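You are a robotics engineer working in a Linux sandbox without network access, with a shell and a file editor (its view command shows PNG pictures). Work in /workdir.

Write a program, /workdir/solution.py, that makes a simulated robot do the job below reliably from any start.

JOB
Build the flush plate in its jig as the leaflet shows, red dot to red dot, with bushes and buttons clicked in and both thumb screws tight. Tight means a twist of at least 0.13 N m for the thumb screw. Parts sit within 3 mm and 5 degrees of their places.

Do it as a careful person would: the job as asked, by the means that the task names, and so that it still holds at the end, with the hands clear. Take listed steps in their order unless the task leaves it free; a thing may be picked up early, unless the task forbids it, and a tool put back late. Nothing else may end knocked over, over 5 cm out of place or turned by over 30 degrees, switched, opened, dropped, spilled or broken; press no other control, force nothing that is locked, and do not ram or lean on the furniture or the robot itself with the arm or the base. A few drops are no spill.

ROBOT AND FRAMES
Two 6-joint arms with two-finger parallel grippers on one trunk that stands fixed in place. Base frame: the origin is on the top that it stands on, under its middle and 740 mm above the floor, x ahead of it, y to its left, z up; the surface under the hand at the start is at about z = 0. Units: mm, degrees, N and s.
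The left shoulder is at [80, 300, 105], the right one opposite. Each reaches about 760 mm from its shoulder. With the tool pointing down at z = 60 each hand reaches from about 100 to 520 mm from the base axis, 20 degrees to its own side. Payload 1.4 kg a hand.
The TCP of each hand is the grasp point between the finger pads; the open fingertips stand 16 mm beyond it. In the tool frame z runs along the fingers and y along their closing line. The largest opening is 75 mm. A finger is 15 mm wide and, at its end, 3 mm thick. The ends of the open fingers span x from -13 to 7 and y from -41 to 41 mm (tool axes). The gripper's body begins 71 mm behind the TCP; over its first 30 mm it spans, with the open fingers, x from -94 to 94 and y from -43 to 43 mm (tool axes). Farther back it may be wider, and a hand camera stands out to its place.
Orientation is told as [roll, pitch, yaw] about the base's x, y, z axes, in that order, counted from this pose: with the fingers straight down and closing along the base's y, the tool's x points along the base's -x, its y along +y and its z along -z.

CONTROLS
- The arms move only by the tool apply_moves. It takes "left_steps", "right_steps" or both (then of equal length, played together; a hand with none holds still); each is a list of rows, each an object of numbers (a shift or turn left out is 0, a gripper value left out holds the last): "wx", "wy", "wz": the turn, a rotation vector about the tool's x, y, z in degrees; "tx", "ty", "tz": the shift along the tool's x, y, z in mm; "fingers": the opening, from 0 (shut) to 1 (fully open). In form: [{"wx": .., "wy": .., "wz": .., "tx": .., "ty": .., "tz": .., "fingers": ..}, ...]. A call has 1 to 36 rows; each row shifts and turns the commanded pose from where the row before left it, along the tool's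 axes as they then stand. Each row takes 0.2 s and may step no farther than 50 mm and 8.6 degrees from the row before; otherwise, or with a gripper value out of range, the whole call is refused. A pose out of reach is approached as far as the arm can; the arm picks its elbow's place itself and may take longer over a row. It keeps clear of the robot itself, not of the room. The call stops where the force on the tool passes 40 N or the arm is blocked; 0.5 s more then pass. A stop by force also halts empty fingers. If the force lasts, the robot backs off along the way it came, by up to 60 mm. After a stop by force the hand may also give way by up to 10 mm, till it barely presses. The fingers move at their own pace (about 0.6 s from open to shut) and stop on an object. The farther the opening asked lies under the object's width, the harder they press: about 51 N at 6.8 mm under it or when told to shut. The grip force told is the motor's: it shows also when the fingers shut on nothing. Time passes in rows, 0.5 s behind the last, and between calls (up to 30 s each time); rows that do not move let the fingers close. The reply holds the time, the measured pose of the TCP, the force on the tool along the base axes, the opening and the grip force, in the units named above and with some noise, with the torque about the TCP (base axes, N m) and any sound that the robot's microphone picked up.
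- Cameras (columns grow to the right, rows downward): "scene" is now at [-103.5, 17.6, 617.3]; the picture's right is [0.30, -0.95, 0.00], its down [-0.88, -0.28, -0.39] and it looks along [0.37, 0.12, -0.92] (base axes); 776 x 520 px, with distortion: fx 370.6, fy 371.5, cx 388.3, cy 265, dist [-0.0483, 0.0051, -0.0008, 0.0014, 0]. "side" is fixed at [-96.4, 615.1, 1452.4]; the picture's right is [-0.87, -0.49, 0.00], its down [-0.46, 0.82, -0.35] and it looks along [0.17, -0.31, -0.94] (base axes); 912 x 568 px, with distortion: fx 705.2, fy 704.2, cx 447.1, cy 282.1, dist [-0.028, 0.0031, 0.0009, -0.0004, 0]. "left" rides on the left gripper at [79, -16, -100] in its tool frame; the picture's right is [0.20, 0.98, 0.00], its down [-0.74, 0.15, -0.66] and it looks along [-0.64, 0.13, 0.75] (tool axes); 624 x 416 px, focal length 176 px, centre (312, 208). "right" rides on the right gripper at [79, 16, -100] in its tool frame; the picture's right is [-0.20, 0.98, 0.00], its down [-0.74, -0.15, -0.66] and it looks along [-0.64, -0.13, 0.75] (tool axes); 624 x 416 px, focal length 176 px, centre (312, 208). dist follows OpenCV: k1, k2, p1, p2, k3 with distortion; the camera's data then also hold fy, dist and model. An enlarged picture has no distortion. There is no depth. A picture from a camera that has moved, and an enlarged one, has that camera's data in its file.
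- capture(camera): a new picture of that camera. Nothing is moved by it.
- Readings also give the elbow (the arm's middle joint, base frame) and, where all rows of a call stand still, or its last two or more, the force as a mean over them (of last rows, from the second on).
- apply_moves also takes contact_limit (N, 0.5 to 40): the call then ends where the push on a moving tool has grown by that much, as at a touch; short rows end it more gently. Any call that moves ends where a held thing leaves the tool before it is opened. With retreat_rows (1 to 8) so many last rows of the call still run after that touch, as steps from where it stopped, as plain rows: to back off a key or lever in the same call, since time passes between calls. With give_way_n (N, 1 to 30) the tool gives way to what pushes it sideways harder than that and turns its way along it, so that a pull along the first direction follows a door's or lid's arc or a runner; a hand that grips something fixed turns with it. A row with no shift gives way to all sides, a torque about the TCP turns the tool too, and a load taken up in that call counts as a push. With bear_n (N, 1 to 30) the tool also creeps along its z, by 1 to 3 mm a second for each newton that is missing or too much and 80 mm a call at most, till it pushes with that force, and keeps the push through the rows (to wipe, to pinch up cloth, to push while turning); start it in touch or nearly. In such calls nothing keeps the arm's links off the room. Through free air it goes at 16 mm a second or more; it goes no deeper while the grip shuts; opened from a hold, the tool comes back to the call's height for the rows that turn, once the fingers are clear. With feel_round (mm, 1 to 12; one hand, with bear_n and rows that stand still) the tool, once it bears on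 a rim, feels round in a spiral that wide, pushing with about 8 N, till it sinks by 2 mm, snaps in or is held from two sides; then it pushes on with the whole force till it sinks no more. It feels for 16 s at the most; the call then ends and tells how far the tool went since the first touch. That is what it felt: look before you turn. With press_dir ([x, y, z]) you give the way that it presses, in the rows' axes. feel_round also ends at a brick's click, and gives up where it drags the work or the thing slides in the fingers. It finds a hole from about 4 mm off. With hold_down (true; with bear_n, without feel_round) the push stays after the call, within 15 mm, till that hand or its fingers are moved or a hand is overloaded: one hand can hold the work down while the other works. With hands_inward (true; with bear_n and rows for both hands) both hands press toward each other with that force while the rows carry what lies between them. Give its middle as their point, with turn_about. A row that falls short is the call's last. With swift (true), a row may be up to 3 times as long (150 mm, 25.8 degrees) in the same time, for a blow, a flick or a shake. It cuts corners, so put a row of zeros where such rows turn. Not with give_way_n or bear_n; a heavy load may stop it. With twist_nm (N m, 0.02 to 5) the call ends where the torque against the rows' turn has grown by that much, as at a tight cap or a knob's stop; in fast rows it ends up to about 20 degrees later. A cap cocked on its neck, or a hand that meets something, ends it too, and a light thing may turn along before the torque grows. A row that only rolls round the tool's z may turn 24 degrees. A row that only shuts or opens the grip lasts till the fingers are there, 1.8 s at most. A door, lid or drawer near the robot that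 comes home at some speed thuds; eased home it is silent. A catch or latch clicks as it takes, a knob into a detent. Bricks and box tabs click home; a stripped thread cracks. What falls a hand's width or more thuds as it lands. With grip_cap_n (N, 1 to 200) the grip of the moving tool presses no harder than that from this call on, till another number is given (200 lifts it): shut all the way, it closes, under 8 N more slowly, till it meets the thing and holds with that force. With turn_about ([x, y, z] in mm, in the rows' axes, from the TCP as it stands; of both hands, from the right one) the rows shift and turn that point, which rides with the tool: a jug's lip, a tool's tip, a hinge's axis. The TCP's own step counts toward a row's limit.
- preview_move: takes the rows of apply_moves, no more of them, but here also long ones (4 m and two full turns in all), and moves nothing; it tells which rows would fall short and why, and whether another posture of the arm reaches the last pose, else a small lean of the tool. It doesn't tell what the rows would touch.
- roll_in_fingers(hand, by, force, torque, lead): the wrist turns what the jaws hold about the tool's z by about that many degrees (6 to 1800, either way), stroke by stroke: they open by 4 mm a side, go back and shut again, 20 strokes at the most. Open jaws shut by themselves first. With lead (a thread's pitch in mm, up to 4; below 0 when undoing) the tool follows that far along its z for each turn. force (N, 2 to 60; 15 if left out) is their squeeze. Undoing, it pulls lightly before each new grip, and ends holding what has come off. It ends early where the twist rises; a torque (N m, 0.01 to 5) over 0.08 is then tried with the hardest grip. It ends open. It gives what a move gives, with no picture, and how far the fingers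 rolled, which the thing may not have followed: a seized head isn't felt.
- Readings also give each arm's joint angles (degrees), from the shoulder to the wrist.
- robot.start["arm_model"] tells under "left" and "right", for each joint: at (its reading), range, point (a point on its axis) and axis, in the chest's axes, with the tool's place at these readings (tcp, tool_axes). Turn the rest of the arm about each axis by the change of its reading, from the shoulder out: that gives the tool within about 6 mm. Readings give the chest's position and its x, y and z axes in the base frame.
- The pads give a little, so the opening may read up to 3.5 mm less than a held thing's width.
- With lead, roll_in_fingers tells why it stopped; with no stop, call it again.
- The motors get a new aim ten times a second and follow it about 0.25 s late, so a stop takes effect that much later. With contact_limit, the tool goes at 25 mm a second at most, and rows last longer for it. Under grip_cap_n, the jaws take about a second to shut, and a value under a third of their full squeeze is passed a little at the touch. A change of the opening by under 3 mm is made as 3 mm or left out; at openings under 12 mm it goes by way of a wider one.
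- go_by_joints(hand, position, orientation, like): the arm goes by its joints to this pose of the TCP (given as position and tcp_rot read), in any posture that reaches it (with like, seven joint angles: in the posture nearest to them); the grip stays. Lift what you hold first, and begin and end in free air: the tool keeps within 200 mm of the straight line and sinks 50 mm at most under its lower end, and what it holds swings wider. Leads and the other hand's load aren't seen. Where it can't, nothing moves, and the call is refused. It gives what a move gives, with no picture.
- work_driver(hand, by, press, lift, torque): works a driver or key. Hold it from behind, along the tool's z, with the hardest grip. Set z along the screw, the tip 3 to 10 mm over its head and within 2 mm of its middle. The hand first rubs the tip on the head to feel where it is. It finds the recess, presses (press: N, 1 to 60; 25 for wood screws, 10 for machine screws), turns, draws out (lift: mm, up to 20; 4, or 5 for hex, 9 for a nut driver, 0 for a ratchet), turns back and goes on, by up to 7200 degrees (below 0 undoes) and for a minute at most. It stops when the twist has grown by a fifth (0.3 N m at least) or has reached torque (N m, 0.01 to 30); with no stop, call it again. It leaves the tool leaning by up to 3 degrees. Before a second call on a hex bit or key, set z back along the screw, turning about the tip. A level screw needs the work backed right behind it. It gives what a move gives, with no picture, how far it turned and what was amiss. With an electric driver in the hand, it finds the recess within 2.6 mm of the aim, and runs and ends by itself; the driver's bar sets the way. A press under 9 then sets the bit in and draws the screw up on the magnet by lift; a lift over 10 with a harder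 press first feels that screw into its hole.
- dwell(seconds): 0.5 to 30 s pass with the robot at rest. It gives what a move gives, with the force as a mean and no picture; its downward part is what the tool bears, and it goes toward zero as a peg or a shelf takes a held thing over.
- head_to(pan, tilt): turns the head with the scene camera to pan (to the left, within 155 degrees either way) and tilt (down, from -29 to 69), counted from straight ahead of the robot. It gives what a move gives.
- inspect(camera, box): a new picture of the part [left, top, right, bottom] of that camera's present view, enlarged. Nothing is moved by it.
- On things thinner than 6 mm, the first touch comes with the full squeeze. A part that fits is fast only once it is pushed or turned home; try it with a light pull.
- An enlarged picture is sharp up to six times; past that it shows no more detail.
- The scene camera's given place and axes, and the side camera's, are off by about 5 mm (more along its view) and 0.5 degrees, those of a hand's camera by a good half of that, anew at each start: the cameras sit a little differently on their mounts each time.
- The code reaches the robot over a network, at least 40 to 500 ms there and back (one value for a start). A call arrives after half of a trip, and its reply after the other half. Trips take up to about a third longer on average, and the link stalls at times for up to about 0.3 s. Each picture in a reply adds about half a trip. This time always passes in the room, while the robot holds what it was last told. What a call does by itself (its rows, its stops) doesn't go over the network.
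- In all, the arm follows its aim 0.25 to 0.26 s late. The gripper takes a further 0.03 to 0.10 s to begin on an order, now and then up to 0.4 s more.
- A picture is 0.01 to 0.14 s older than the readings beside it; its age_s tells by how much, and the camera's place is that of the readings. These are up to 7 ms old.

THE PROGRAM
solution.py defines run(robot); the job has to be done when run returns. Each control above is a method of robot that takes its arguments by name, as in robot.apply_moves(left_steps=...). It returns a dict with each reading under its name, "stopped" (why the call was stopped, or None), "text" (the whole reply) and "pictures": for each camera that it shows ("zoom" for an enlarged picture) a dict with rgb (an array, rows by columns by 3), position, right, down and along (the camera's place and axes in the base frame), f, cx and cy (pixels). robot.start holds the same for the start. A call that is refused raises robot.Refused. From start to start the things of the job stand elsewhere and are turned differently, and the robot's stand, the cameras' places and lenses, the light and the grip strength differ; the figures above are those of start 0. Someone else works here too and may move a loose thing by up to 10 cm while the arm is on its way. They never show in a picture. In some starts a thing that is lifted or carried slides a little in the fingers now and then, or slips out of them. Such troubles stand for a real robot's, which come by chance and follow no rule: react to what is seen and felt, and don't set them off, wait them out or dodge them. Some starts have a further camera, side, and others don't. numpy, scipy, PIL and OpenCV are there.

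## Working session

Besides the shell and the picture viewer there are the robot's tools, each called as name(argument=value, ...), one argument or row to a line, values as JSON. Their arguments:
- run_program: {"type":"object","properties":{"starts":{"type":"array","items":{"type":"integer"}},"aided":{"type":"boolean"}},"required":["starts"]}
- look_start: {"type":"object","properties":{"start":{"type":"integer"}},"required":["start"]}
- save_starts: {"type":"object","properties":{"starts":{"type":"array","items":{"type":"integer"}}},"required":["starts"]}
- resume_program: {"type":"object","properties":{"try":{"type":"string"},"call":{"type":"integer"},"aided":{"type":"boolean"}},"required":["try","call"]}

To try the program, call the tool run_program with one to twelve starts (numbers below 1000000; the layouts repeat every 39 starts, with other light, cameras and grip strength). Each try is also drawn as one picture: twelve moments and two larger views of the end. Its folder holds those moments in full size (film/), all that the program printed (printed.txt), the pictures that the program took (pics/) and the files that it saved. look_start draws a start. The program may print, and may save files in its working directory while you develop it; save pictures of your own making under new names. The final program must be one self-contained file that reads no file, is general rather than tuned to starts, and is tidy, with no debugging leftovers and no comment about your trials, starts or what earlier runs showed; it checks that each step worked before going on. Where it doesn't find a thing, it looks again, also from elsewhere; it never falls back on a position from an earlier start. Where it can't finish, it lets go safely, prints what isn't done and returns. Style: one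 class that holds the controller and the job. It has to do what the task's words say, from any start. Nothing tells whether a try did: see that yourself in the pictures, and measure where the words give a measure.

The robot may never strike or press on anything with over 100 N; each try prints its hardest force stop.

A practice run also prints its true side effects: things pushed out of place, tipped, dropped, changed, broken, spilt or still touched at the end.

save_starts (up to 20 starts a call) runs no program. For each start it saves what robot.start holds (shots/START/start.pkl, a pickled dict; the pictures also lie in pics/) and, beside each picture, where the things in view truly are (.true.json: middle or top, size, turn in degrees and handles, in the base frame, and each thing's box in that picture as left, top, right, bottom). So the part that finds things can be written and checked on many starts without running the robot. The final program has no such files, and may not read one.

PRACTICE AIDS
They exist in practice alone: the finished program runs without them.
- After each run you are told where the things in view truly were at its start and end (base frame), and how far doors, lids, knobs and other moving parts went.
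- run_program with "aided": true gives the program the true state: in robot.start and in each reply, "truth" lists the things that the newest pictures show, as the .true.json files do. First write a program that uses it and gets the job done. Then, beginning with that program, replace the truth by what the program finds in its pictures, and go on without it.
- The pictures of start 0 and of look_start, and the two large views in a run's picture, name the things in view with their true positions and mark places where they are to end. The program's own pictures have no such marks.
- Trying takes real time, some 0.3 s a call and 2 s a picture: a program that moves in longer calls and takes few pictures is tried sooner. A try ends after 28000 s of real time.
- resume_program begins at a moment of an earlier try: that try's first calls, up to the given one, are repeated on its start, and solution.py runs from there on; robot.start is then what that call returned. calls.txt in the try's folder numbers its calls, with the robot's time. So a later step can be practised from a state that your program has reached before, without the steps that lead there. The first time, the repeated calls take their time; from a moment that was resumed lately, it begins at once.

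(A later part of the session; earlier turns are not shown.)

```bash
cd /workdir; sed -n 200,400p src/e_class.py; cat src/f_move.py
```

```text
        for hand in HANDS:
            self.offset[hand] = self.offset[hand] + change[self.blocks["offset", hand]]
            self.slack[hand] = self.slack[hand] + change[self.blocks["slack", hand]]

    def observe(self, view, thing, reach=5.0):
        """Updates the filter if the picture shows the thing about where it should be."""
        fit = self.match(view, thing, reach)
        if thing.hand:
            steady = self.P
            self.loosen(thing, SLIP)
            slid = self.match(view, thing, 8)
            fit, self.P = (slid, self.P) if slid.support > fit.support + 0.08 or fit.x @ fit.x > 40 else (fit, steady)
        if fit.support < thing.kind.support - 0.12 * (thing.built or bool(thing.hand)) or fit.x @ fit.x > 60:
            return False
        self.learn(fit)
        return True

    def take_bearings(self, hand, reach=5.0):
        view = self.look(hand)
        marks = [thing for thing in self.known() if thing.name in ("jig", "rack") or thing.built]
        view.marks = [self.observe(view, thing, reach) for thing in marks
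                      if thing.kind.model.radius > 100 and norm(self.middle(thing) - view.eye[:3, 3]) < 600]
        return view

    def calibrate(self, hand):
        """Finds the camera's place from the fingers, and the joints' offsets from the jig and the rack."""
        marks = [thing for thing in (self.jig, self.rack) if thing.T is not None]
        if not marks:
            raise RuntimeError("neither the jig nor the rack has been found")
        mark = min(marks, key=lambda thing: norm(self.middle(thing) - BASE[hand]))
        seen = 0
        for roll in (0, 65, -65, 30, -30, 90, -90):
            self.travel(hand, self.viewpoint(hand, self.middle(mark), roll), FULL_OPENING)
            if roll == 0:
                self.sight_fingers(hand)
            seen += any(self.take_bearings(hand, 20).marks)
            if seen == 3:
                self.calibrated.add(hand)
                return
        raise RuntimeError(f"the {hand} camera does not find the jig")

    def sight_fingers(self, hand):
        model = model_of(fingers_of(self.opening(hand))[:6], step=1.5)
        model.edges = model.edges[(np.abs(model.edges[:, 5]) > 0.05) | (model.edges[:, Z] > 10)]
        view, T = self.look(hand, self.tool(hand)[:3, 3], 42), self.tool(hand)
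        H = np.zeros((6, len(self.P)))
        H[:, self.blocks["mount", hand]] = -adjoint(inv(T) @ view.eye)
        fit = fit_edges(view, model, T, H @ self.P @ H.T + np.diag(np.square(PICTURE_NOISE)), (), 5)
        fit.gain = self.P @ H.T @ inv(fit.basis)
        if fit.support > 0.55:
            self.learn(fit)

    # Finding things

    def chart(self, view):
        """Maps the table, and the distance from walls and from tall things such as the leaflet."""
        pixels = project(view, level_grid(ROOM_X, ROOM_Y, 0))
        in_view = sample(~self.covered(view, 0), pixels) > 0.99
        green = sample(coloured(view, "table"), pixels) > 0.5
        self.green |= in_view & green
        self.not_green |= in_view & ~green
        patches = cv2.morphologyEx(np.uint8(self.green), cv2.MORPH_OPEN, disc(20))
        _, labels, stats, _ = cv2.connectedComponentsWithStats(patches)
        corners = cv2.boxPoints(cv2.minAreaRect(cv2.findNonZero(patches * (stats[labels, 4] > 600))))
        self.table, free = np.zeros((2, *patches.shape), np.uint8)
        fill(self.table, corners, 1)
        for a, b in zip(corners, np.roll(corners, 1, 0)):
            outward = (a + b) / 2 - corners.mean(0)
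            if outward[X] < -0.3 * norm(outward):
                fill(free, np.vstack([corners, corners + 2 * outward]), 1)
        solid = np.uint8(self.not_green & (patches == 0))
        for thing in self.known():
            fill(solid, (carry(self.where(thing), thing.kind.model.corners)[:, :2] - CORNER) / CELL, 0, 4)
        tall = cv2.morphologyEx(solid, cv2.MORPH_OPEN, disc(190))
        for _ in range(6):
            tall = cv2.dilate(tall, disc(20)) & solid
        free = (free | self.table) & ~(tall & cv2.erode(self.table, disc(70)))
        self.room = CELL * cv2.distanceTransform(free, cv2.DIST_L2, 5)

    def hints(self, view, names):
        """Places on the table where something of these kinds' colour and size shows, likeliest first."""
        size, colour = min(KINDS[name].model.radius for name in names), KINDS[names[0]].colour
        cell = 2 if size < 30 else CELL
        grid = level_grid(np.arange(ROOM_X[0], ROOM_X[-1], cell), np.arange(ROOM_Y[0], ROOM_Y[-1], cell), 8)
        explained = np.uint8(self.covered(view, np.inf))
        for thing in self.known():
            solids = thing.kind.model.solids if thing.kind.colour == colour else []
            if colour == "grey" and thing is self.jig:
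                solids = [lathe([(7, JIG_TOP)], x) for x in (-148.5, 148.5)] + thing.kind.model.solids[1:]
            for solid in solids:
                fill(explained, project(view, carry(self.where(thing), solid)), 1, 3)
        seen = sample(coloured(view, colour) & (explained == 0), project(view, grid))
        if size < 30:
            _, labels, stats, _ = cv2.connectedComponentsWithStats(np.uint8(seen > 0.5))
            large = np.uint8((stats[labels, 2:4].max(-1) * cell > 75) & (labels > 0))
            seen[cv2.dilate(large, np.ones((5, 5))) > 0] = 0
        blob = cv2.GaussianBlur(seen, (0, 0), 0.3 * size / cell)
        tops = blob == cv2.dilate(blob, np.ones((int(1.5 * size / cell) | 1,) * 2))
        tops &= (blob > (0.2 if size < 30 else 0.4)) & self.in_range(view, grid)
        tops &= (read_map(cv2.erode(self.table, disc(30)), grid, CELL) > 0) & (read_map(self.room, grid, CELL) > 15)
        return list(grid[tops][np.argsort(-blob[tops])])

    @staticmethod
    def in_range(view, points):
        """Which points a camera sees steeply enough."""
        return norm(points[..., :2] - view.eye[:2, 3], axis=-1) < 1.8 * view.eye[Z, 3]

    def supports(self, view, hint):
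        """The points, one for each surface, that a part seen at the hint could stand on."""
        self.map_heights()
        ray = view.eye[:3, 3] - hint
        found = []
        for level in (0, JIG_TOP, JIG_TOP + FLOOR, RACK_TOP, JIG_TOP + 16 + PLATE_TOP):
            point = hint + ray * (level + 8 - hint[Z]) / ray[Z]
            if (np.abs(read_map(self.heights[1], capsule(point, point, 9)) - level) < 2).any():
                found.append(point)
        return found or [hint]

    def recognise(self, view, hint, names):
        """The name and pose of whatever fits the picture best at the hint, if anything fits."""
        best, found = 0.0, (None, None)
        for point, name in product(self.supports(view, hint), names):
            kind, level = KINDS[name], point[Z] - 8
            if level > 0 and kind.model.radius > 100:
                continue
            evidence = np.where(self.covered(view, level + 3), 0, 2 * coloured(view, kind.colour) - 1)
            rests = shift(z=level) @ rests_of(kind, 6 if kind.model.radius > 100 else 10, kind.hangs and level > 0)
            for score, T in match_outline(view, evidence, kind.model, rests, point, 0.8 * kind.model.radius + 8):
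                guess = SimpleNamespace(kind=kind, block="guess")
                self.assume(guess, T, resting(kind))
                fit = self.match(view, guess, 2 + kind.model.radius / 25)
                merit = (fit.support + score) / 2 * min(1, fit.seen + 0.5) - 0.35 * self.lacks_dot(view, kind, fit.T)
                if merit - kind.merit > best:
                    best, found = merit - kind.merit, (name, T @ from_twist((fit.gain @ fit.x)[self.blocks["guess"]]))
        return found

    @staticmethod
    def lacks_dot(view, kind, T):
        """From 0, if the kind has no red dot or it shows where it should, to 1."""
        if kind.dot is None:
            return 0.0
        tones = sample(view.tone, project(view, carry(T, lathe([(2, kind.dot[Z])], *kind.dot[:2], 8)))[None])[0]
        return np.clip((0.85 - (tones[:, 1] / (tones[:, 0] + 12)).max()) / 0.3, 0, 1)

    def search(self, view, groups=LOOKALIKES):
        """Looks closely at whatever in a wide view could be a missing thing."""
        for names in groups:
            size, tried = max(KINDS[name].model.radius for name in names), []
            while any(map(self.missing, names)) and len(tried) < 8:
                view.eye = self.eye(view)
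                hints = [hint for hint in self.hints(view, names) if all(norm(hint - old) > 15 for old in tried)]
                if not hints:
                    break
                tried.append(hints[0])
                close = self.look(view.camera, hints[0], 1.5 * size + 10) if size < 100 else view
                name, T = self.recognise(close, hints[0], names)
                if self.missing(name):
                    thing = self.missing(name)[0]
                    self.assume(thing, T, resting(thing.kind))
                    if size >= 100:
                        close = self.look(view.camera, self.middle(thing), thing.kind.model.radius + 10)
                    if not self.observe(close, thing):
                        thing.T = None
                    elif thing is self.rack:
                        for spring, (x, y) in zip(self.missing("spring"), RACK_PEGS):
                            self.assume(spring, shift(x, y, RACK_TOP), resting(spring.kind, 1, 0.1), base=thing)
        grid = level_grid(ROOM_X, ROOM_Y, 0)
        self.searched += sample(~self.covered(view, 0), project(view, grid)) * self.in_range(view, grid)

    def scan(self, groups=LOOKALIKES):
        """Searches with the head's camera."""
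        for pan in (0, 50, -50):
            self.reply = self.robot.head_to(pan=pan, tilt=58)
            view = self.look("scene")
            self.chart(view)
            for mark in (self.jig, self.rack):
                if mark.T is not None:
                    self.observe(view, mark)
            self.search(view, groups)

    def explore(self):
        """Searches with a hand's camera where the table has been searched least."""
        self.map_heights()
        grid = level_grid(ROOM_X, ROOM_Y, 0)
        distances = np.array([norm(grid[..., :2] - BASE[hand][:2], axis=-1) for hand in HANDS])
        bare = (read_map(self.heights[10], grid) == 0) & (self.table > 0) & (self.room > 40) & (distances.min(0) < 700)
        spot = cv2.GaussianBlur(bare * np.exp(-2 * self.searched), (0, 0), 50 / CELL).argmax()
        hand, point = HANDS[distances.reshape(2, -1)[:, spot].argmin()], grid.reshape(-1, 3)[spot]
        self.searched[norm(grid - point, axis=-1) < 60] += 1
        self.make_ready(hand)
        self.travel(hand, self.viewpoint(hand, point), FULL_OPENING)
        self.search(self.take_bearings(hand))
    # Planning

    def map_heights(self, skip=None):
        """Height maps of the robot's feet and the things at rest, widened by several margins."""
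        solids = [lathe([(50, 0), (50, 30)], sides=12)]
        solids += [solid for hand in HANDS for solid in arm_solids(hand, FOLDED)[:2]]
        solids += [carry(thing.T, solid) for thing in self.known() if not thing.hand and thing is not skip
                   for solid in thing.kind.model.solids]
        self.heights = {margin: np.zeros(np.multiply(self.green.shape, CELL), np.uint8) for margin in (1, 3, 10, 20)}
        for solid in sorted(solids, key=lambda solid: solid[:, Z].max()):
            for margin, grid in self.heights.items():
                fill(grid, solid[:, :2] - CORNER, max(0, round(solid[:, Z].max())), margin)

    def headroom(self, points, margin):
        return (points[..., Z] - read_map(self.heights[margin], points)).min(-1)

    def hand_points(self, hand, opening):
        """Points that cover the hand and what it holds, in the tool's frame."""
        thing = self.held(hand)
        load = [carry(thing.T, thing.kind.model.edges[::7, :3])] if thing else []
        return np.vstack([finger_points(opening)[::2], self.bodies[hand], *load])

    def clearance(self, hand, joints, other_joints):
        """How far an arm keeps from the robot itself, from the other arm and from tall things."""
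        frames, other = frames_of(hand, joints - self.offset[hand]), OTHER[hand]
        centres, radii = balls_of(hand, frames)
        others, sizes = balls_of(other, frames_of(other, other_joints - self.offset[other]))
        apart = (norm(centres[..., None, :] - others, axis=-1) - sizes).min(-1) - 12
        beside = np.minimum(apart, read_map(self.room, centres, CELL) - 4) - radii
        return np.minimum(beside.min(-1), own_clearance(frames, centres, radii))

    def spare(self, hand, joints):
        """How many degrees a posture keeps from the joints' ends."""
        read = joints - self.offset[hand]
        return np.nan_to_num(np.minimum(read - LIMITS[:, 0], LIMITS[:, 1] - read).min(-1), nan=-99)

    def rate(self, hand, poses, opening, rise, leeway=0):
        """A cost for each tool pose; infinite where it cannot be reached, or left by rising straight.

        A leeway of up to 1 gives up the margins.
        """
        cost = np.full(len(poses), np.inf)
        joints = joints_for(hand, np.stack([poses, shift(z=rise) @ poses]))
        spare = self.spare(hand, joints).min(0)
        live = np.flatnonzero(spare > 2 - 3 * leeway)
        if len(live) == 0:
            return cost
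        raised = joints_for(hand, shift(z=HOVER) @ poses[live])
        postures = np.stack([joints[0, live], np.where(np.isnan(raised), joints[1, live], raised)])
        clear = self.clearance(hand, postures, self.rest[OTHER[hand]]).min(0)
        fingers, body = carry(poses[live], finger_points(opening)), carry(poses[live], self.bodies[hand])
        tight, easy, over = self.headroom(fingers, 1), self.headroom(fingers, 3), self.headroom(body, 10)
        tilt, lean = 1 + poses[live, Z, Z], np.abs(poses[live, Z, Y])
        total = (2 * np.exp((2 - spare[live]) / 4) + 3 * np.exp((30 - joints[0, live, 2]) / 15) + 2 * tilt + 8 * lean
                 + 3 * np.exp((5 - np.maximum(clear, -5)) / 8) + np.exp(1 - np.maximum(tight, -1)) + 1.5 * (easy < 1)
                 + np.exp((5 - np.maximum(over, -5)) / 8))
        free = (clear > 5 - 4 * leeway) & (tight > 0.8 - 1.5 * leeway) & (over > 5 - 8 * leeway)
        cost[live] = np.where(free, total, np.inf)
        return cost

    def rate_grasps(self, hand, kind, T, rise, leeway, wanted=True):
        """The cost of each of a kind's grasps, by spin, for a part at T."""
        poses = T @ kind.spins[:, None] @ kind.grasps
        cost = np.full(poses.shape[:2], np.inf)
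        level = (poses[..., Z, Z] < -0.5) & (np.abs(poses[..., Z, Y]) < 0.3) & wanted
        for width in np.unique(kind.widths):
            some = level & (kind.widths == width)
            cost[some] = self.rate(hand, poses[some], min(width + 7 - 3 * leeway, FULL_OPENING), rise, leeway)
        return cost

    def rise_for(self, thing):
        """How far a thing has to go straight up to be free of its surroundings."""
        points = carry(thing.T, thing.kind.model.corners)
        self.map_heights(thing)
        return max(6.0, 3 - self.headroom(points, 1))

    def resting_places(self, thing, hands):
        """Free places on the table, in every attitude, that are handy for these arms."""
        spots = level_grid(ROOM_X[::6], ROOM_Y[::6], 0).reshape(-1, 3)
        handy = sum(((norm(spots - BASE[hand] * (1, 1, 0), axis=1) - 300) / 120) ** 2 for hand in hands) / len(hands)
        handy += norm(spots - self.middle(thing), axis=1) / 800 + 0.2 * self.random.random(len(spots))
        inside = cv2.erode(self.table, disc(50)) & (self.room > 50)
        spots = spots[np.argsort(handy)[:400]]
        places = []
        for rest in rests_of(thing.kind, 30):
            corners = carry(rest, thing.kind.model.corners)
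            points = np.vstack([corners[::3], carry(rest, thing.kind.model.edges[::4, :3])]) + spots[:, None]
            margin = 10 if thing.kind.model.radius > 100 else 20
            free = (read_map(self.heights[margin], points) == 0) & (read_map(inside, points, CELL) > 0)
            chosen = []
            for spot in spots[free.all(1)]:
                if len(chosen) < 3 and all(norm(spot - other) > 90 for other in chosen):
                    chosen.append(spot)
            places += [(n, shift(*spot) @ rest) for n, spot in enumerate(chosen)]
        return [place for _, place in sorted(places, key=lambda entry: entry[0])]

    def plan(self, thing, goal, leeway):
        """The hand and grasp to take a thing with, and a place to put it on the way if one grasp will not do."""
        kind, rise = thing.kind, self.rise_for(thing)
        puts = {hand: np.min([early / (kind.early + 1) + self.rate_grasps(hand, kind, shift(z=early) @ goal,
                                                                         kind.entry + 4 - early, 0).min(0)
                              for early in {0, kind.early / 2, kind.early}], 0) for hand in HANDS}
        self.map_heights()
        poses, picks = thing.T @ kind.spins[:, None] @ kind.grasps, {}
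        for hand in HANDS:
            picks[hand] = self.rate_grasps(hand, kind, thing.T, rise, leeway) + kind.costs + self.effort(hand, poses)
            for tried in thing.tried[hand]:
                picks[hand] += 2 * np.exp((poses[..., :3, :3] * tried[:3, :3]).sum((-2, -1)) - 3)

        def leg(hand, arrival, stop, rest):
            cost = picks[hand] + arrival
            spin, grasp = np.unravel_index(cost.argmin(), cost.shape)
            return SimpleNamespace(cost=cost.min() + rest, thing=thing, hand=hand, rise=rise, stop=stop,
                                   grasp=kind.spins[spin] @ kind.grasps[grasp], width=kind.widths[grasp])

        best = min((leg(hand, puts[hand], None, 0) for hand in HANDS), key=lambda plan: plan.cost)
        self.map_heights(thing)
        for first, second in product(HANDS, repeat=2):
            least = picks[first].min() + (puts[second] + kind.costs).min() + DETOUR + 1
            places = self.resting_places(thing, {first, second}) if least < best.cost else []
            for place in places:
                if least + 1 > best.cost:
                    break
                arrival = self.rate_grasps(first, kind, shift(z=1.5) @ place, 6, 0, np.isfinite(picks[first].min(0)))
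                if (picks[first] + arrival.min(0)).min() < np.inf:
                    again = self.rate_grasps(second, kind, place, 6, 0, np.isfinite(puts[second])).min(0)
                    rest = min((again + kind.costs + puts[second]).min(), 15) + DETOUR
                    best = min(best, leg(first, arrival.min(0), place, rest), key=lambda plan: plan.cost)
        return best

    def effort(self, hand, poses):
        """A small cost for how far the joints have to go."""
        return np.nan_to_num(np.abs(joints_for(hand, poses) - self.joints(hand)).max(-1)) / 300

    def stair(self, hand, T, low, high):
        """Postures that rise over a tool pose: straight if the arm can, else leaning outward."""
        heights = np.linspace(low, high, int(abs(high - low) / 6) + 2)[:, None]
        swing = np.degrees(np.arctan2(*(T[:2, 3] - BASE[hand][:2])[::-1]))
        leans = about(Z, swing) @ about(Y, -np.arange(0, 50, 1.0)) @ about(Z, -swing)
        joints = joints_for(hand, shift(*T[:2, 3], T[Z, 3] + heights) @ leans @ shift(*-T[:3, 3]) @ T)
        spare = np.minimum(self.spare(hand, joints), 1.5)
        if spare.max(1).min() < -6:
            raise RuntimeError("the arm cannot get there")
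        return list(joints[np.arange(len(joints)), spare.argmax(1)])

    def safe_height(self, hand, T, least):
        """How far over a tool pose the hand can travel."""
        self.map_heights()
        opening = self.opening(hand) if self.held(hand) else FULL_OPENING
        return min(max(least, 14 - self.headroom(carry(T, self.hand_points(hand, opening)), 20)), 110)

    def viewpoint(self, hand, point, roll=0.0):
        """A clear posture from which the hand's camera has a good view of the point."""
        swing = np.degrees(np.arctan2(*(point - BASE[hand])[1::-1]))
        joints = np.array([(swing + aside, lean, bend, pitch + 180 - lean - bend, 0, roll) for aside, lean, bend, pitch
                           in product(range(-45, 46, 15), range(-45, 61, 15), range(40, 151, 10), range(-50, 11, 10))])
        joints = joints[self.spare(hand, joints) > 4]
        frames = frames_of(hand, joints)
        eyes = frames[6] @ self.brackets[hand]
        ray = point - eyes[:, :3, 3]
        distance = norm(ray, axis=1)
        ahead = (ray * eyes[:, :3, Z]).sum(1) / distance + 0.4 * (ray * eyes[:, :3, Y]).sum(1) / -distance
        cost = np.abs(distance - 240) / 200 + ray[:, Z] / distance - 2 * ahead
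        cost[(frames[6][:, Z, 3] < 115) | (self.clearance(hand, joints, self.joints(OTHER[hand])) < 20)] = np.inf
        if cost.min() == np.inf:
            raise RuntimeError(f"the {hand} arm finds no place to look from")
        return joints[cost.argmin()]

    # Moving

    def follow(self, hand, waypoints, opening=None, pace=1.0, **options):
        """Moves through the postures; returns why it was stopped, if it was.

        The command leads each joint by its friction, in the way that it moves.
        """
        corners = np.array([self.joints(hand), *waypoints]) - self.error(hand)
        path = np.vstack([np.linspace(a, b, int(np.abs(b - a).max()) + 2) for a, b in zip(corners, corners[1:])])
        poses = frames_of(hand, path)[6]
        steps = inv(poses[:-1]) @ poses[1:]
        turns = np.degrees(Rotation.from_matrix(steps[:, :3, :3]).magnitude())
        rows = norm(steps[:, :3, 3], axis=1) / 42, turns / 7.8, np.abs(np.diff(path, axis=0)).max(1) / 8
        along = np.r_[0, np.cumsum(np.max(rows, 0))] / pace
        count = int(along[-1]) + (3 if along[-1] > 1 else 1)
        speed = np.minimum(np.minimum(np.arange(count), np.arange(count)[::-1]) * 0.34 + 0.33, 1)
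        marks = np.r_[0, np.cumsum(speed)] / speed.sum() * along[-1]
        path = np.stack([np.interp(marks, along, column) for column in path.T], 1)
        leads = [self.lead[hand]]
        for step in np.diff(path, axis=0):
            leads.append(np.clip(leads[-1] + 3 * step, -DRAG, DRAG))
        poses = frames_of(hand, path + leads)[6]
        stopped = self.send(hand, [to_twist(step) for step in inv(poses[:-1]) @ poses[1:]], opening, **options)
        self.lead[hand] = 0 * DRAG if stopped else path[-1] + leads[-1] - joints_for(hand, self.reading(hand))
        return stopped

    def send(self, hand, twists, opening=None, **options):
        rows = []
        for twist in twists:
            parts = int(max(norm(twist[:3]) / 49.5, norm(twist[3:]) / 8.55)) + 1
            rows += [dict(zip(("tx", "ty", "tz", "wx", "wy", "wz"), (twist / parts).tolist())) for _ in range(parts)]
        if opening is not None:
            rows[0]["fingers"] = float(min(opening / FULL_OPENING, 1))
        for first in range(0, len(rows), 36):
            self.reply = self.hear(self.robot.apply_moves(**{hand + "_steps": rows[first:first + 36]}, **options))
            if self.reply["stopped"]:
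                break
        return self.reply["stopped"]

    def grip(self, hand, opening, **options):
        self.send(hand, [np.zeros(6)], opening, **options)

    def move(self, hand, waypoints, opening=None, pace=1.0):
        """Moves through free air, and makes sure that the hand has arrived."""
        stopped = self.follow(hand, waypoints, opening, pace)
        self.lead[hand] = np.clip(self.lead[hand], -DRAG, DRAG)
        miss = norm(self.tool(hand)[:3, 3] - frames_of(hand, waypoints[-1])[6][:3, 3])
        if stopped or miss > 20:
            raise RuntimeError(stopped or f"the {hand} arm falls short")

    def settle(self, hand, T, within=1.0):
        """Nudges the tool against the joints' friction until it stands at T."""
        for _ in range(4):
            miss = to_twist(inv(self.tool(hand)) @ T)
            if norm(miss[:3]) < within and norm(miss[3:]) < within:
                return
            self.move(hand, self.stair(hand, T, 0, 0)[:1])
        if norm(self.tool(hand)[:3, 3] - T[:3, 3]) > within + 3:
            raise RuntimeError(f"something holds the {hand} hand back")

    def shortfall(self, hand, corners, points):
        """By how much a path through these postures comes too near to anything."""
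        path = np.vstack([np.linspace(a, b, int(np.abs(b - a).max() / 3) + 2) for a, b in zip(corners, corners[1:])])
        gaps = np.stack([self.clearance(hand, path, self.joints(OTHER[hand])) - 4,
                         self.headroom(carry(frames_of(hand, path)[6], points), 20) - 4])
        gone = np.r_[0, np.cumsum(np.abs(np.diff(path, axis=0)).max(1))]
        wanted = np.minimum(gaps[:, :1] + 0.3 * gone, gaps[:, -1:] + 0.3 * (gone[-1] - gone))
        lack = np.maximum(np.minimum(wanted - 2, 8) - gaps, 0)
        return lack.max() + lack.mean()

    def travel(self, hand, goal, opening=None):
        """Goes from one posture in free air to another, by a detour if need be."""
        self.map_heights()
        start, vias = self.joints(hand), np.zeros((0, 6))
        points = self.hand_points(hand, opening or self.opening(hand))
        least = self.shortfall(hand, [start, goal], points)
        for n in range(500):
            if least <= 0:
                break
            if n < 80 or len(vias) == 0:
                other = start + np.sort(self.random.random(1 + n % 3))[:, None] * (goal - start)
                raised = self.random.uniform((-50, 60, 50, -20), (20, 135, 80, 20), (len(other), 4))
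                other[:, 1:5] += min(1, 0.2 + n / 30) * self.random.random((len(other), 1)) * (raised - other[:, 1:5])
                other[:, [0, 5]] += self.random.normal(size=(len(other), 2)) * (n / 6, n / 2)
            else:
                other = vias + self.random.normal(size=vias.shape) * 12 * (self.random.random(vias.shape) < 0.4)
            other = np.clip(other, LIMITS[:, 0] + 6, LIMITS[:, 1] - 6)
            shortfall = self.shortfall(hand, [start, *other, goal], points)
            if shortfall < least:
                vias, least = other, shortfall
        if least > 8:
            raise RuntimeError(f"the {hand} arm finds no clear path")
        self.move(hand, [*vias, goal], opening)

    def withdraw(self, hand, least=45.0):
        """Rises to where the hand can travel."""
        T = self.tool(hand)
        self.move(hand, self.stair(hand, T, 0, self.safe_height(hand, T, least)), pace=0.6)

    def folded(self, hand, outward):
        """The clear folded posture that points nearest to so many degrees outward."""
        joints = FOLDED + np.outer(SIDE[hand] * np.arange(-70, 101, 5), np.eye(6)[0])
        clear = self.clearance(hand, joints, FOLDED)
        return joints[np.argmin(np.abs(SIDE[hand] * joints[:, 0] - outward) + 5 * np.maximum(25 - clear, 0))]

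    def park(self, hand):
        if np.abs(self.joints(hand) - self.rest[hand]).max() > 8:
            self.travel(hand, self.rest[hand])
```

```bash
cd /workdir; cat src/g_job.py
```

```text
    # Handling

    def make_ready(self, hand):
        self.park(OTHER[hand])
        if hand not in self.calibrated:
            self.calibrate(hand)

    def hover(self, hand, T, least, opening=None):
        """Travels to a posture high enough over a tool pose; returns how high that is."""
        height = self.safe_height(hand, T, least)
        self.travel(hand, self.stair(hand, T, height, height)[0], opening)
        return height

    def lower(self, hand, T, high, low, opening=None, limit=12):
        """Goes straight down over a tool pose; returns whether something stopped it."""
        return self.follow(hand, self.stair(hand, T, high, low), opening, 0.3, contact_limit=limit)

    def sight(self, hand, thing, reach=4.0):
        """Looks closely at a thing; returns whether it is about where it was thought to be."""
        radius = thing.kind.model.radius
        return self.observe(self.look(hand, self.middle(thing), 1.2 * radius + 12), thing, reach)

    def confirm(self, hand, thing):
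        """Makes sure of a thing's pose; if it has been moved, it is looked for around the hand."""
        view = self.take_bearings(hand)
        if self.sight(hand, thing, 8):
            return True
        thing.T = None
        self.search(view)
        return False

    def take(self, plan):
        """Picks a thing up; returns False if it turns out to lie otherwise than planned."""
        thing, hand, planned = plan.thing, plan.hand, plan.thing.T @ plan.grasp
        thing.tried[hand].append(planned)
        self.make_ready(hand)
        high = self.hover(hand, planned, HOVER, FULL_OPENING)
        if not self.confirm(hand, thing) or np.abs(to_twist(inv(planned) @ thing.T @ plan.grasp)).max() > 15:
            thing.tried[hand].pop()
            return False
        self.map_heights()
        openings = np.minimum(plan.width + np.array([24, 18, 14, 11, 9, 7, 5]), FULL_OPENING)
        opening = next((opening for opening in openings
                        if self.headroom(carry(thing.T @ plan.grasp, finger_points(opening)), 3) > 0), openings[-1])
        low = min(high, 5 - self.headroom(carry(thing.T @ plan.grasp, finger_points(0)), 3))
        self.move(hand, self.stair(hand, thing.T @ plan.grasp, high, low), opening, 0.6)
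        if not self.sight(hand, thing):
            thing.T = None
            self.withdraw(hand)
            return False
        T = thing.T @ plan.grasp
        self.settle(hand, shift(z=low) @ T, 2.5)
        self.lower(hand, T, low, 0)
        self.settle(hand, T, 2.2)
        self.grip(hand, 0, grip_cap_n=thing.kind.squeeze)
        if not -4.5 < self.opening(hand) - plan.width < 2:
            raise RuntimeError(f"the fingers have not got hold of the {thing.name}")
        thing.width, askew = self.opening(hand), to_twist(inv(self.tool(hand)) @ T) * (1, 0, 1, 0, 1, 0)
        self.assume(thing, from_twist(askew) @ inv(plan.grasp), IN_HAND, hand)
        T = self.tool(hand)
        self.move(hand, self.stair(hand, T, 0, self.safe_height(hand, T, plan.rise + 10)), pace=0.4)
        self.loosen(thing, SLIDE)
        self.loosen(self.rack, NUDGE)
        if not self.sight(hand, thing):
            raise RuntimeError(f"the {thing.name} does not sit in the fingers as it should")
        return True

    def choose_pose(self, hand, goal, entry, early):
        """The spin of the held thing that suits the goal best, how far above it to let go, and the cost."""
        thing = self.held(hand)
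        earlies = np.repeat([0, early / 2, early, early + 2.5], len(thing.kind.spins))
        spins = np.tile(thing.kind.spins, (4, 1, 1))
        poses = shift(z=earlies) @ goal @ spins @ inv(thing.T)
        cost = self.rate(hand, poses, self.opening(hand) + 6, entry + 4 - early, 1) + earlies / (early + 1)
        cost += self.effort(hand, poses)
        return spins[cost.argmin()], earlies[cost.argmin()], cost.min()

    def put_down(self, hand, wished=None):
        """Lays the held thing on the table, at the wished place if that can be done."""
        thing = self.held(hand)
        self.map_heights()
        for place in [wished] * (wished is not None) + self.resting_places(thing, {hand}):
            spin, early, cost = self.choose_pose(hand, place, 4, 3)
            if cost < np.inf:
                break
        else:
            raise RuntimeError(f"there is no place to lay the {thing.name} down")
        T = place @ spin @ inv(thing.T)
        high = self.hover(hand, T, 25)
        self.take_bearings(hand)
        self.move(hand, self.stair(hand, T, high, 10), pace=0.5)
        self.follow(hand, self.stair(hand, T, 10, early - 0.5), pace=0.2)
        self.release(hand)
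        self.assume(thing, place @ spin, resting(thing.kind, 3, 8))
        self.withdraw(hand)

    def aim(self, hand, base, place):
        """Looks at the held thing and its place together; returns the tool's pose that puts it there."""
        thing = self.held(hand)
        view = self.look(hand, (base.T @ place)[:3, 3] + (0, 0, thing.kind.entry), 1.2 * thing.kind.model.radius + 30)
        if not (self.observe(view, base, 3) and self.observe(view, thing, 3)):
            raise RuntimeError(f"the {thing.name} or its place is not seen")
        return base.T @ place @ inv(thing.T)

    def insert(self, hand, base, place):
        """Puts the held thing into its place on the base, trying round about it if it catches."""
        thing = self.held(hand)
        entry = thing.kind.entry
        self.map_heights()
        spin, early, cost = self.choose_pose(hand, base.T @ place, entry, thing.kind.early)
        if cost == np.inf:
            raise RuntimeError(f"the {thing.name} cannot be put in as it is held")
        place = place @ spin
        high = self.hover(hand, base.T @ place @ inv(thing.T), entry + 22)
        self.loosen(thing, SLIDE)
        self.take_bearings(hand)
        T = self.aim(hand, base, place)
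        clear = 3 - self.headroom(carry(T, self.hand_points(hand, self.opening(hand))), 3)
        self.approach(hand, T, np.clip(clear, entry + 6, high), 2.5)
        for offset in PECKS:
            T = self.aim(hand, base, place)
            sight = (T @ self.brackets[hand])[:2, Z]
            T = shift(*np.array([sight, sight[::-1] * (-1, 1)]).T @ offset / norm(sight)) @ T
            self.approach(hand, T, entry + 2, 1.5)
            if self.sink(hand, T, early):
                return
            self.approach(hand, T, entry + 5, 4)
            self.loosen(thing, SLIDE)
        raise RuntimeError(f"the {thing.name} does not go into its place")

    def height_over(self, hand, T):
        return self.tool(hand)[Z, 3] - T[Z, 3]

    def approach(self, hand, T, height, within, opening=None):
        """Goes straight up or down to a height over a tool pose."""
        self.move(hand, self.stair(hand, T, self.height_over(hand, T), height), opening, 0.5)
        self.settle(hand, shift(z=height) @ T, within)

    def sink(self, hand, T, early):
        """Lowers the held thing, circling lightly where it catches; returns whether it got down."""
        caught = 0
        while (high := self.height_over(hand, T)) > early + 1.2 and caught < 2:
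            low = max(high - 7, early - 2)
            if caught:
                circle = about(Z, np.arange(0, 720, 45))[:, :2, 0] * np.r_[2, 4:7:12j, 4, 2, 0][:, None]
                self.follow(hand, [self.stair(hand, shift(*xy) @ T, low, low)[0] for xy in circle], pace=0.12)
            else:
                self.follow(hand, self.stair(hand, T, high, low), pace=0.2)
            caught = caught + 1 if self.height_over(hand, T) > (high + low) / 2 else 0
        return self.height_over(hand, T) < early + 2

    def bear(self, hand, force):
        """Pushes straight down on what the tool touches, by aiming each joint as far as its stiffness asks."""
        joints = self.joints(hand)
        levers = swings_of(frames_of(hand, joints), shift(*self.tool(hand)[:3, 3]))[Z] * np.degrees(1)
        return self.follow(hand, [joints - force * levers / STIFFNESS], pace=20)

    def press(self, hand, most):
        """Pushes down ever harder until something clicks, and eases off."""
        for force in range(8, most + 1, 6):
            if self.clicked or self.bear(hand, force):
                break
        self.bear(hand, force / 3)
        self.bear(hand, 0)

    def click(self, step):
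        """Presses a part home with the finger tips of the handier arm."""
        thing, (top, opening) = step.thing, CLICKS[step.name]
        tips = np.array([shift(z=top) @ about(Z, heading) @ DOWN @ about(Y, tilt)
                         @ shift(np.interp(tilt, (-5, 5), (-6.3, 5.1)), 0, -FINGER_TIP)
                         for heading, tilt in product(range(0, 360, 15), range(-40, 41, 5))])
        self.map_heights()
        costs = np.array([self.rate(hand, shift(z=2) @ thing.T @ tips, opening, 10, 1)
                          + self.effort(hand, thing.T @ tips) for hand in HANDS])
        if costs.min() == np.inf:
            raise RuntimeError(f"no finger reaches the {thing.name}")
        hand, tip = HANDS[costs.min(1).argmin()], tips[costs.min(0).argmin()]
        self.make_ready(hand)
        self.hover(hand, thing.T @ tip, 40, FULL_OPENING)
        self.check(hand, step)
        self.clicked = False
        for most in (26, 32):
            if not self.clicked:
                self.approach(hand, thing.T @ tip, 6, 1.5, opening)
                self.follow(hand, self.stair(hand, thing.T @ tip, 6, -2), pace=0.2)
                self.press(hand, most)
        self.withdraw(hand)
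        self.grip(hand, FULL_OPENING)
        self.check(hand, step)
        if not self.clicked:
            print(f"The {thing.name} sits in its place and has been pressed hard, but no click was heard.")
        step.fast = True

    def stroke_for(self, hand, tips):
        """The longest clockwise sweep of postures about a vertical axis, with the finger tips at its origin."""
        poses = tips @ about(Z, np.arange(360, 0, -5)) @ DOWN @ shift(z=-FINGER_TIP)
        joints = joints_for(hand, poses)
        order = np.argsort(-np.nan_to_num(joints[:, 5]))
        free = (self.spare(hand, joints) > 3) & (self.clearance(hand, joints, self.rest[OTHER[hand]]) > 8)
        runs = np.split(order, np.flatnonzero(~free[order]))
        return max((joints[run[free[run]]] for run in runs), key=len)

    def tighten(self, step):
        """Runs a screw down stroke by stroke, the last ones with the hardest grip, until the twist stops the hand."""
        screw, tips = step.thing, shift(*step.place[:2, 3], PLATE_TOP + 4)
        hand = max(HANDS, key=lambda hand: len(self.stroke_for(hand, self.plate.T @ tips))
                   - norm(self.middle(screw) - BASE[hand]) / 50)
        self.make_ready(hand)
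        stops = 0
        for count in range(40):
            stroke = self.stroke_for(hand, self.plate.T @ tips)
            if len(stroke) < 6:
                raise RuntimeError("no hand can turn the screw")
            T = frames_of(hand, stroke[0])[6]
            if count == 0:
                self.hover(hand, T, 45, FULL_OPENING)
                self.take_bearings(hand)
                self.approach(hand, T, 18, 2, 32)
            else:
                self.move(hand, stroke[np.abs(stroke[:, 5] - self.joints(hand)[5]).argmin()::-1])
            self.observe(self.look(hand, self.middle(screw), 60), self.plate)
            self.loosen(screw, (0, 0, 1, 0, 0, 0))
            if not self.sight(hand, screw):
                self.withdraw(hand)
                self.check(hand, step)
            left = (inv(self.plate.T) @ screw.T)[Z, 3] - PLATE_TOP
            if stops == 2 and left < 2:
                step.fast = True
                return self.withdraw(hand)
            self.approach(hand, T, 0, 1.2)
            self.grip(hand, 0, grip_cap_n=15 if left > 3 and count < 8 else 200)
            if abs(self.opening(hand) - 21) > 2:
                raise RuntimeError("the fingers have not got hold of the screw")
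            stopped = self.follow(hand, stroke, twist_nm=TWIST)
            stops = min(stops + 1, 2) if stopped else 0
            self.grip(hand, 32)
        raise RuntimeError("the screw does not get tight")

    def release(self, hand, gap=4):
        thing = self.held(hand)
        T = self.where(thing)
        self.bear(hand, 0)
        self.grip(hand, self.opening(hand) + 2 + 2 * gap)
        self.assume(thing, T, (1, 1, 1, 2, 2, 2))

    # The job

    def lost(self):
        return [thing for thing in self.things if thing.T is None]

    def survey(self):
        """Finds the table and the things on it, with the arms first as they stand and then out of the way."""
        self.scan(LOOKALIKES[:2])
        for hand in HANDS:
            self.rest[hand] = self.folded(hand, 65)
            self.park(hand)
        self.scan()
        for _ in range(6):
            if self.lost():
                self.explore()
        self.find("jig")
        self.surveyed = True

    def fetch(self, name, goal):
        """Gets a thing of that name into a hand with a grasp that suits the goal, by way of the table if need be."""
        for _ in range(8):
            for leeway in (0, 1):
                plan = min((self.plan(thing, goal, leeway) for thing in self.find(name)), key=lambda plan: plan.cost)
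                if plan.cost < np.inf:
                    break
            else:
                raise RuntimeError(f"no grasp takes the {name} to its place")
            if self.take(plan):
                if plan.stop is None:
                    return plan.hand
                self.put_down(plan.hand, plan.stop)
                plan.thing.tried[plan.hand].pop()
        raise RuntimeError(f"the {name} cannot be got hold of")

    def find(self, name):
        """The loose things of that name; they are searched for if none is known."""
        for turn in range(12):
            found = [thing for thing in self.known() if thing.name == name and not thing.built]
            if found:
                return found
            if turn % 4:
                self.explore()
            else:
                for hand in HANDS:
                    self.park(hand)
                self.scan()
        raise RuntimeError(f"no {name} is found")

    def sits(self, hand, step):
        """Whether a close look shows a step's part in its place; None if it does not show the part at all."""
        thing = step.thing
        reach = 7 if step.name == "screw" else 0
        for doubt in (1.5, 5):
            self.assume(thing, step.place, (doubt, doubt, doubt + reach / 2, *[2 * doubt] * 3), base=step.base)
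            if self.sight(hand, thing, 4 + reach / 2):
                off = inv(step.base.T @ step.place) @ thing.T
                beside = norm(off[:3, 3] - (0, 0, np.clip(off[Z, 3], -reach, 0)))
                return beside < 3 and off[Z, Z] > np.cos(np.radians(7))
        return None

    def check(self, hand, step):
        """Takes a part as built if it sits in its place, as seen from where the hand is or from elsewhere."""
        thing, seen = step.thing, None
        for roll in (None, 60, -60):
            if roll is not None:
                self.travel(hand, self.viewpoint(hand, (step.base.T @ step.place)[:3, 3], roll), FULL_OPENING)
            self.take_bearings(hand)
            thing.built = True
            sits = self.sits(hand, step)
            if sits:
                return
            seen = seen if sits is None else thing.T
        step.thing, step.fast, thing.built, thing.T = None, False, False, None
        if seen is not None:
            self.assume(thing, seen, (2, 2, 2, 4, 4, 4))
        raise RuntimeError(f"the {thing.name} does not sit in its place")

    def fit(self, step):
        """Fetches a part and puts it in its place."""
        hand = self.fetch(step.name, step.base.T @ step.place)
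        thing, self.clicked = self.held(hand), False
        self.insert(hand, step.base, step.place)
        if step.name == "bush":
            self.press(hand, 26)
        self.release(hand)
        step.thing, step.fast = thing, self.clicked if step.name in CLICKS else step.name != "screw"
        self.reviewed = False
        if step.base is not self.jig:
            self.loosen(step.base, PLAY)
        self.withdraw(hand)
        self.check(hand, step)

    def review(self):
        """Looks again at the loose inner parts before they are covered."""
        hand = min(HANDS, key=lambda hand: norm(self.middle(self.frame) - BASE[hand]))
        self.make_ready(hand)
        self.travel(hand, self.viewpoint(hand, self.middle(self.frame)), FULL_OPENING)
        for step in self.stages[3] + self.stages[4]:
            self.check(hand, step)
        self.reviewed = True

    def recover(self):
        """Frees the hands after a setback, and looks round them for what has been lost."""
        for hand in HANDS:
            thing = self.held(hand)
            if thing:
                self.grip(hand, 0)
                if self.opening(hand) < max(thing.width - 5, 1.5):
                    thing.T = thing.hand = thing = None
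            if not thing and self.reply[hand + "_grip_force"] > 3:
                self.grip(hand, self.opening(hand) + 12)
            if thing or np.abs(self.joints(hand) - self.rest[hand]).max() > 8:
                self.bear(hand, 0)
                self.withdraw(hand, 20)
                if thing:
                    self.sight(hand, thing)
                    self.put_down(hand)
                self.grip(hand, FULL_OPENING)
                self.search(self.take_bearings(hand))

    def undone(self):
        """What is still to be done, in the leaflet's order: a description, a method and its arguments."""
        jobs = [] if self.surveyed else [("find the things", self.survey)]
        for stage in self.stages:
            empty = [step for step in stage if step.thing is None]
            if stage[0].name in ("plate", "large button") and len(empty) == len(stage) and not self.reviewed:
                jobs.append(("look over the inner parts", self.review))
            jobs += [(f"put in a {step.name}", self.fit, step) for step in empty]
            jobs += [(f"click in a {step.name}", self.click, step) for step in stage
                     if step.name in CLICKS and not step.fast]
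            jobs += [("tighten a screw", self.tighten, step) for step in stage
                     if step.name == "screw" and not step.fast]
        return jobs

    def work(self):
        """Works through the leaflet, and gives up where the same job keeps failing."""
        setbacks, shaken = [], False
        while (jobs := self.undone()) and setbacks.count(jobs[0][0]) < 10:
            task, method, *arguments = jobs[0]
            try:
                if shaken:
                    self.recover()
                shaken = False
                method(*arguments)
            except (RuntimeError, self.robot.Refused) as trouble:
                self.note(task, trouble)
                setbacks.append(task)
                shaken = True
        self.finish()

    @staticmethod
    def note(task, trouble):
        print(f"Setback while trying to {task}: {trouble}")

    def finish(self):
        """Lets go, brings the hands clear and tells how far the job has got."""
        for action, *arguments in [(self.recover,)] * any(map(self.held, HANDS)) + [(self.park, h) for h in HANDS]:
            try:
                action(*arguments)
            except (RuntimeError, self.robot.Refused) as trouble:
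                self.note("clear the hands", trouble)
        jobs = [job[0] for job in self.undone()]
        print("Not done: " + ", ".join(jobs) if jobs else "The flush plate is built.")


def run(robot):
    Builder(robot).work()
```

run_program(
  starts=[1,3,4,5],
  aided=true,
)

```text
start 1: the program ran to its end; ended at 1490 s after 1174 calls; force stops 0; side effects: none; picture: runs/038_start1/film.png
truly, at the start (base frame, mm): back frame middle [183.0, 529.0, 16.0], turned 61.0 degrees; face plate middle [462.0, 659.0, 7.0], turned -168.0 degrees; blue push rod middle [161.0, -158.0, 5.0], turned 95.0 degrees; rocker middle [76.0, 174.0, 5.0], turned -139.0 degrees; green push rod middle [239.0, -254.0, 5.0], turned 65.0 degrees; rocker middle [385.0, -182.0, 5.0], turned 75.0 degrees; spring middle [289.0, 60.0, 45.0], turned -90.0 degrees; spring middle [289.0, 20.0, 45.0], turned -90.0 degrees; spring middle [289.0, -20.0, 45.0], turned -90.0 degrees; spring middle [289.0, -60.0, 45.0], turned -90.0 degrees; guide bush middle [513.0, 22.0, 9.0], turned 112.0 degrees; thumb screw middle [275.0, -237.0, 11.0], turned 3.0 degrees; large button middle [457.0, 170.0, 8.0], turned -48.0 degrees; guide bush middle [181.0, 124.0, 9.0], turned -134.0 degrees; thumb screw middle [143.0, -47.0, 11.0], turned 102.0 degrees; small button middle [405.0, -85.0, 8.0], turned 93.0 degrees
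truly, at the end (base frame, mm): back frame middle [296.0, 280.0, 34.0], turned -90.0 degrees; face plate middle [296.0, 280.0, 41.0], turned -90.0 degrees; blue push rod middle [296.0, 342.0, 24.0], turned 162.0 degrees; rocker middle [295.0, 208.0, 46.0], turned -90.0 degrees; green push rod middle [296.0, 219.0, 24.0], turned -169.0 degrees; rocker middle [295.0, 352.0, 46.0], turned 90.0 degrees; spring middle [278.0, 295.0, 37.0], turned -74.0 degrees; spring middle [314.0, 295.0, 37.0], turned -90.0 degrees; spring middle [277.0, 240.0, 37.0], turned -88.0 degrees; spring middle [313.0, 241.0, 37.0], turned -73.0 degrees; guide bush middle [296.0, 218.0, 23.0], turned 113.0 degrees; thumb screw middle [338.0, -192.0, 15.0], turned -134.0 degrees; large button middle [457.0, 170.0, 8.0], turned -48.0 degrees; guide bush middle [296.0, 342.0, 23.0], turned -137.0 degrees; thumb screw middle [296.0, 394.0, 51.0], turned 154.0 degrees; small button middle [405.0, -85.0, 8.0], turned 93.0 degrees
KeyError('too many setbacks')
cpu 114 calls 1174

start 3: the program ran to its end; ended at 1200 s after 775 calls; force stops 0; side effects: none; picture: runs/038_start3/film.png
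truly, at the start (base frame, mm): back frame middle [195.0, 539.0, 16.0], turned -97.0 degrees; face plate middle [471.0, 423.0, 7.0], turned 84.0 degrees; blue push rod middle [426.0, -50.0, 5.0], turned -49.0 degrees; rocker middle [485.0, -165.0, 5.0], turned 147.0 degrees; green push rod middle [421.0, 149.0, 5.0], turned 149.0 degrees; rocker middle [443.0, -273.0, 5.0], turned 178.0 degrees; spring middle [298.0, -63.0, 45.0], turned -92.0 degrees; spring middle [297.0, -103.0, 45.0], turned -92.0 degrees; spring middle [296.0, -143.0, 45.0], turned -92.0 degrees; spring middle [294.0, -183.0, 45.0], turned -92.0 degrees; guide bush middle [102.0, -119.0, 9.0], turned -66.0 degrees; thumb screw middle [420.0, -133.0, 11.0], turned -73.0 degrees; large button middle [139.0, 56.0, 8.0], turned -41.0 degrees; guide bush middle [524.0, 54.0, 9.0], turned 144.0 degrees; thumb screw middle [196.0, -58.0, 11.0], turned -105.0 degrees; small button middle [496.0, 125.0, 8.0], turned -5.0 degrees
truly, at the end (base frame, mm): back frame middle [295.0, 181.0, 34.0], turned -90.0 degrees; face plate middle [295.0, 181.0, 41.0], turned -90.0 degrees; blue push rod middle [295.0, 243.0, 24.0], turned 90.0 degrees; rocker middle [296.0, 108.0, 46.0], turned -90.0 degrees; green push rod middle [295.0, 119.0, 24.0], turned 94.0 degrees; rocker middle [294.0, 252.0, 46.0], turned 90.0 degrees; spring middle [277.0, 195.0, 37.0], turned -74.0 degrees; spring middle [313.0, 195.0, 37.0], turned -42.0 degrees; spring middle [313.0, 141.0, 37.0], turned -106.0 degrees; spring middle [277.0, 141.0, 37.0], turned -106.0 degrees; guide bush middle [295.0, 243.0, 23.0], turned -103.0 degrees; thumb screw middle [295.0, 295.0, 45.0], turned 67.0 degrees; large button middle [295.0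, 224.0, 49.0], turned -90.0 degrees; guide bush middle [295.0, 119.0, 23.0], turned 21.0 degrees; thumb screw middle [296.0, 67.0, 45.0], turned 117.0 degrees; small button middle [496.0, 125.0, 8.0], turned -5.0 degrees
/workdir/runs/038_start3/main_src.py:439: RuntimeWarning: invalid value encountered in cast
  at = np.rint((points[..., :2] - CORNER) / cell).astype(int)
KeyError('too many setbacks')
cpu 59 calls 775

start 4: the program ran to its end; ended at 1185 s after 791 calls; force stops 0; side effects: none; picture: runs/038_start4/film.png
truly, at the start (base frame, mm): back frame middle [184.0, 561.0, 16.0], turned -24.0 degrees; face plate middle [412.0, 595.0, 7.0], turned 84.0 degrees; blue push rod middle [195.0, 150.0, 5.0], turned 38.0 degrees; rocker middle [72.0, -125.0, 5.0], turned 6.0 degrees; green push rod middle [439.0, 214.0, 5.0], turned -57.0 degrees; rocker middle [483.0, -82.0, 5.0], turned 152.0 degrees; spring middle [300.0, 14.0, 45.0], turned -97.0 degrees; spring middle [295.0, -25.0, 45.0], turned -97.0 degrees; spring middle [290.0, -65.0, 45.0], turned -97.0 degrees; spring middle [285.0, -105.0, 45.0], turned -97.0 degrees; guide bush middle [392.0, 127.0, 9.0], turned -135.0 degrees; thumb screw middle [182.0, -198.0, 11.0], turned 173.0 degrees; large button middle [437.0, 313.0, 8.0], turned -9.0 degrees; guide bush middle [486.0, 178.0, 9.0], turned -97.0 degrees; thumb screw middle [434.0, -63.0, 11.0], turned 114.0 degrees; small button middle [413.0, 38.0, 8.0], turned -31.0 degrees
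truly, at the end (base frame, mm): back frame middle [295.0, 281.0, 34.0], turned -90.0 degrees; face plate middle [295.0, 280.0, 41.0], turned -90.0 degrees; blue push rod middle [294.0, 342.0, 24.0], turned 136.0 degrees; rocker middle [294.0, 352.0, 46.0], turned 90.0 degrees; green push rod middle [295.0, 219.0, 24.0], turned 35.0 degrees; rocker middle [296.0, 208.0, 46.0], turned -90.0 degrees; spring middle [277.0, 294.0, 37.0], turned -91.0 degrees; spring middle [312.0, 294.0, 37.0], turned -75.0 degrees; spring middle [277.0, 241.0, 37.0], turned -17.0 degrees; spring middle [313.0, 241.0, 37.0], turned -88.0 degrees; guide bush middle [295.0, 343.0, 23.0], turned 168.0 degrees; thumb screw middle [295.0, 167.0, 45.0], turned -114.0 degrees; large button middle [295.0, 324.0, 48.0], turned 90.0 degrees; guide bush middle [295.0, 219.0, 23.0], turned 58.0 degrees; thumb screw middle [295.0, 395.0, 45.0], turned 111.0 degrees; small button middle [295.0, 221.0, 48.0], turned -90.0 degrees
/workdir/runs/038_start4/main_src.py:439: RuntimeWarning: invalid value encountered in cast
  at = np.rint((points[..., :2] - CORNER) / cell).astype(int)
The flush plate is built.
cpu 73 calls 791

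start 5: the program ran to its end; ended at 1365 s after 826 calls; force stops 0; side effects: none; picture: runs/038_start5/film.png
truly, at the start (base frame, mm): back frame middle [104.0, 550.0, 16.0], turned 18.0 degrees; face plate middle [344.0, 708.0, 7.0], turned -86.0 degrees; blue push rod middle [322.0, 52.0, 5.0], turned 46.0 degrees; rocker middle [491.0, 82.0, 5.0], turned -31.0 degrees; green push rod middle [305.0, -59.0, 5.0], turned -102.0 degrees; rocker middle [163.0, -231.0, 5.0], turned 120.0 degrees; spring middle [255.0, 94.0, 45.0], turned -87.0 degrees; spring middle [257.0, 54.0, 45.0], turned -87.0 degrees; spring middle [259.0, 14.0, 45.0], turned -87.0 degrees; spring middle [261.0, -26.0, 45.0], turned -87.0 degrees; guide bush middle [421.0, 396.0, 9.0], turned -9.0 degrees; thumb screw middle [390.0, 60.0, 11.0], turned 40.0 degrees; large button middle [372.0, 126.0, 8.0], turned -2.0 degrees; guide bush middle [378.0, 310.0, 9.0], turned -77.0 degrees; thumb screw middle [305.0, -189.0, 11.0], turned -160.0 degrees; small button middle [21.0, 115.0, 8.0], turned -155.0 degrees
truly, at the end (base frame, mm): back frame middle [245.0, 331.0, 34.0], turned -90.0 degrees; face plate middle [245.0, 331.0, 41.0], turned -90.0 degrees; blue push rod middle [245.0, 392.0, 24.0], turned 55.0 degrees; rocker middle [245.0, 403.0, 46.0], turned 90.0 degrees; green push rod middle [244.0, 269.0, 24.0], turned -114.0 degrees; rocker middle [244.0, 258.0, 46.0], turned -90.0 degrees; spring middle [227.0, 345.0, 37.0], turned -74.0 degrees; spring middle [263.0, 344.0, 37.0], turned -79.0 degrees; spring middle [226.0, 290.0, 37.0], turned -87.0 degrees; spring middle [262.0, 290.0, 37.0], turned -43.0 degrees; guide bush middle [244.0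, 269.0, 23.0], turned -57.0 degrees; thumb screw middle [245.0, 445.0, 45.0], turned 126.0 degrees; large button middle [245.0, 374.0, 48.0], turned 90.0 degrees; guide bush middle [245.0, 393.0, 23.0], turned 138.0 degrees; thumb screw middle [244.0, 217.0, 45.0], turned -143.0 degrees; small button middle [244.0, 271.0, 48.0], turned -90.0 degrees
/workdir/runs/038_start5/main_src.py:439: RuntimeWarning: invalid value encountered in cast
  at = np.rint((points[..., :2] - CORNER) / cell).astype(int)
The flush plate is built.
cpu 56 calls 826
```

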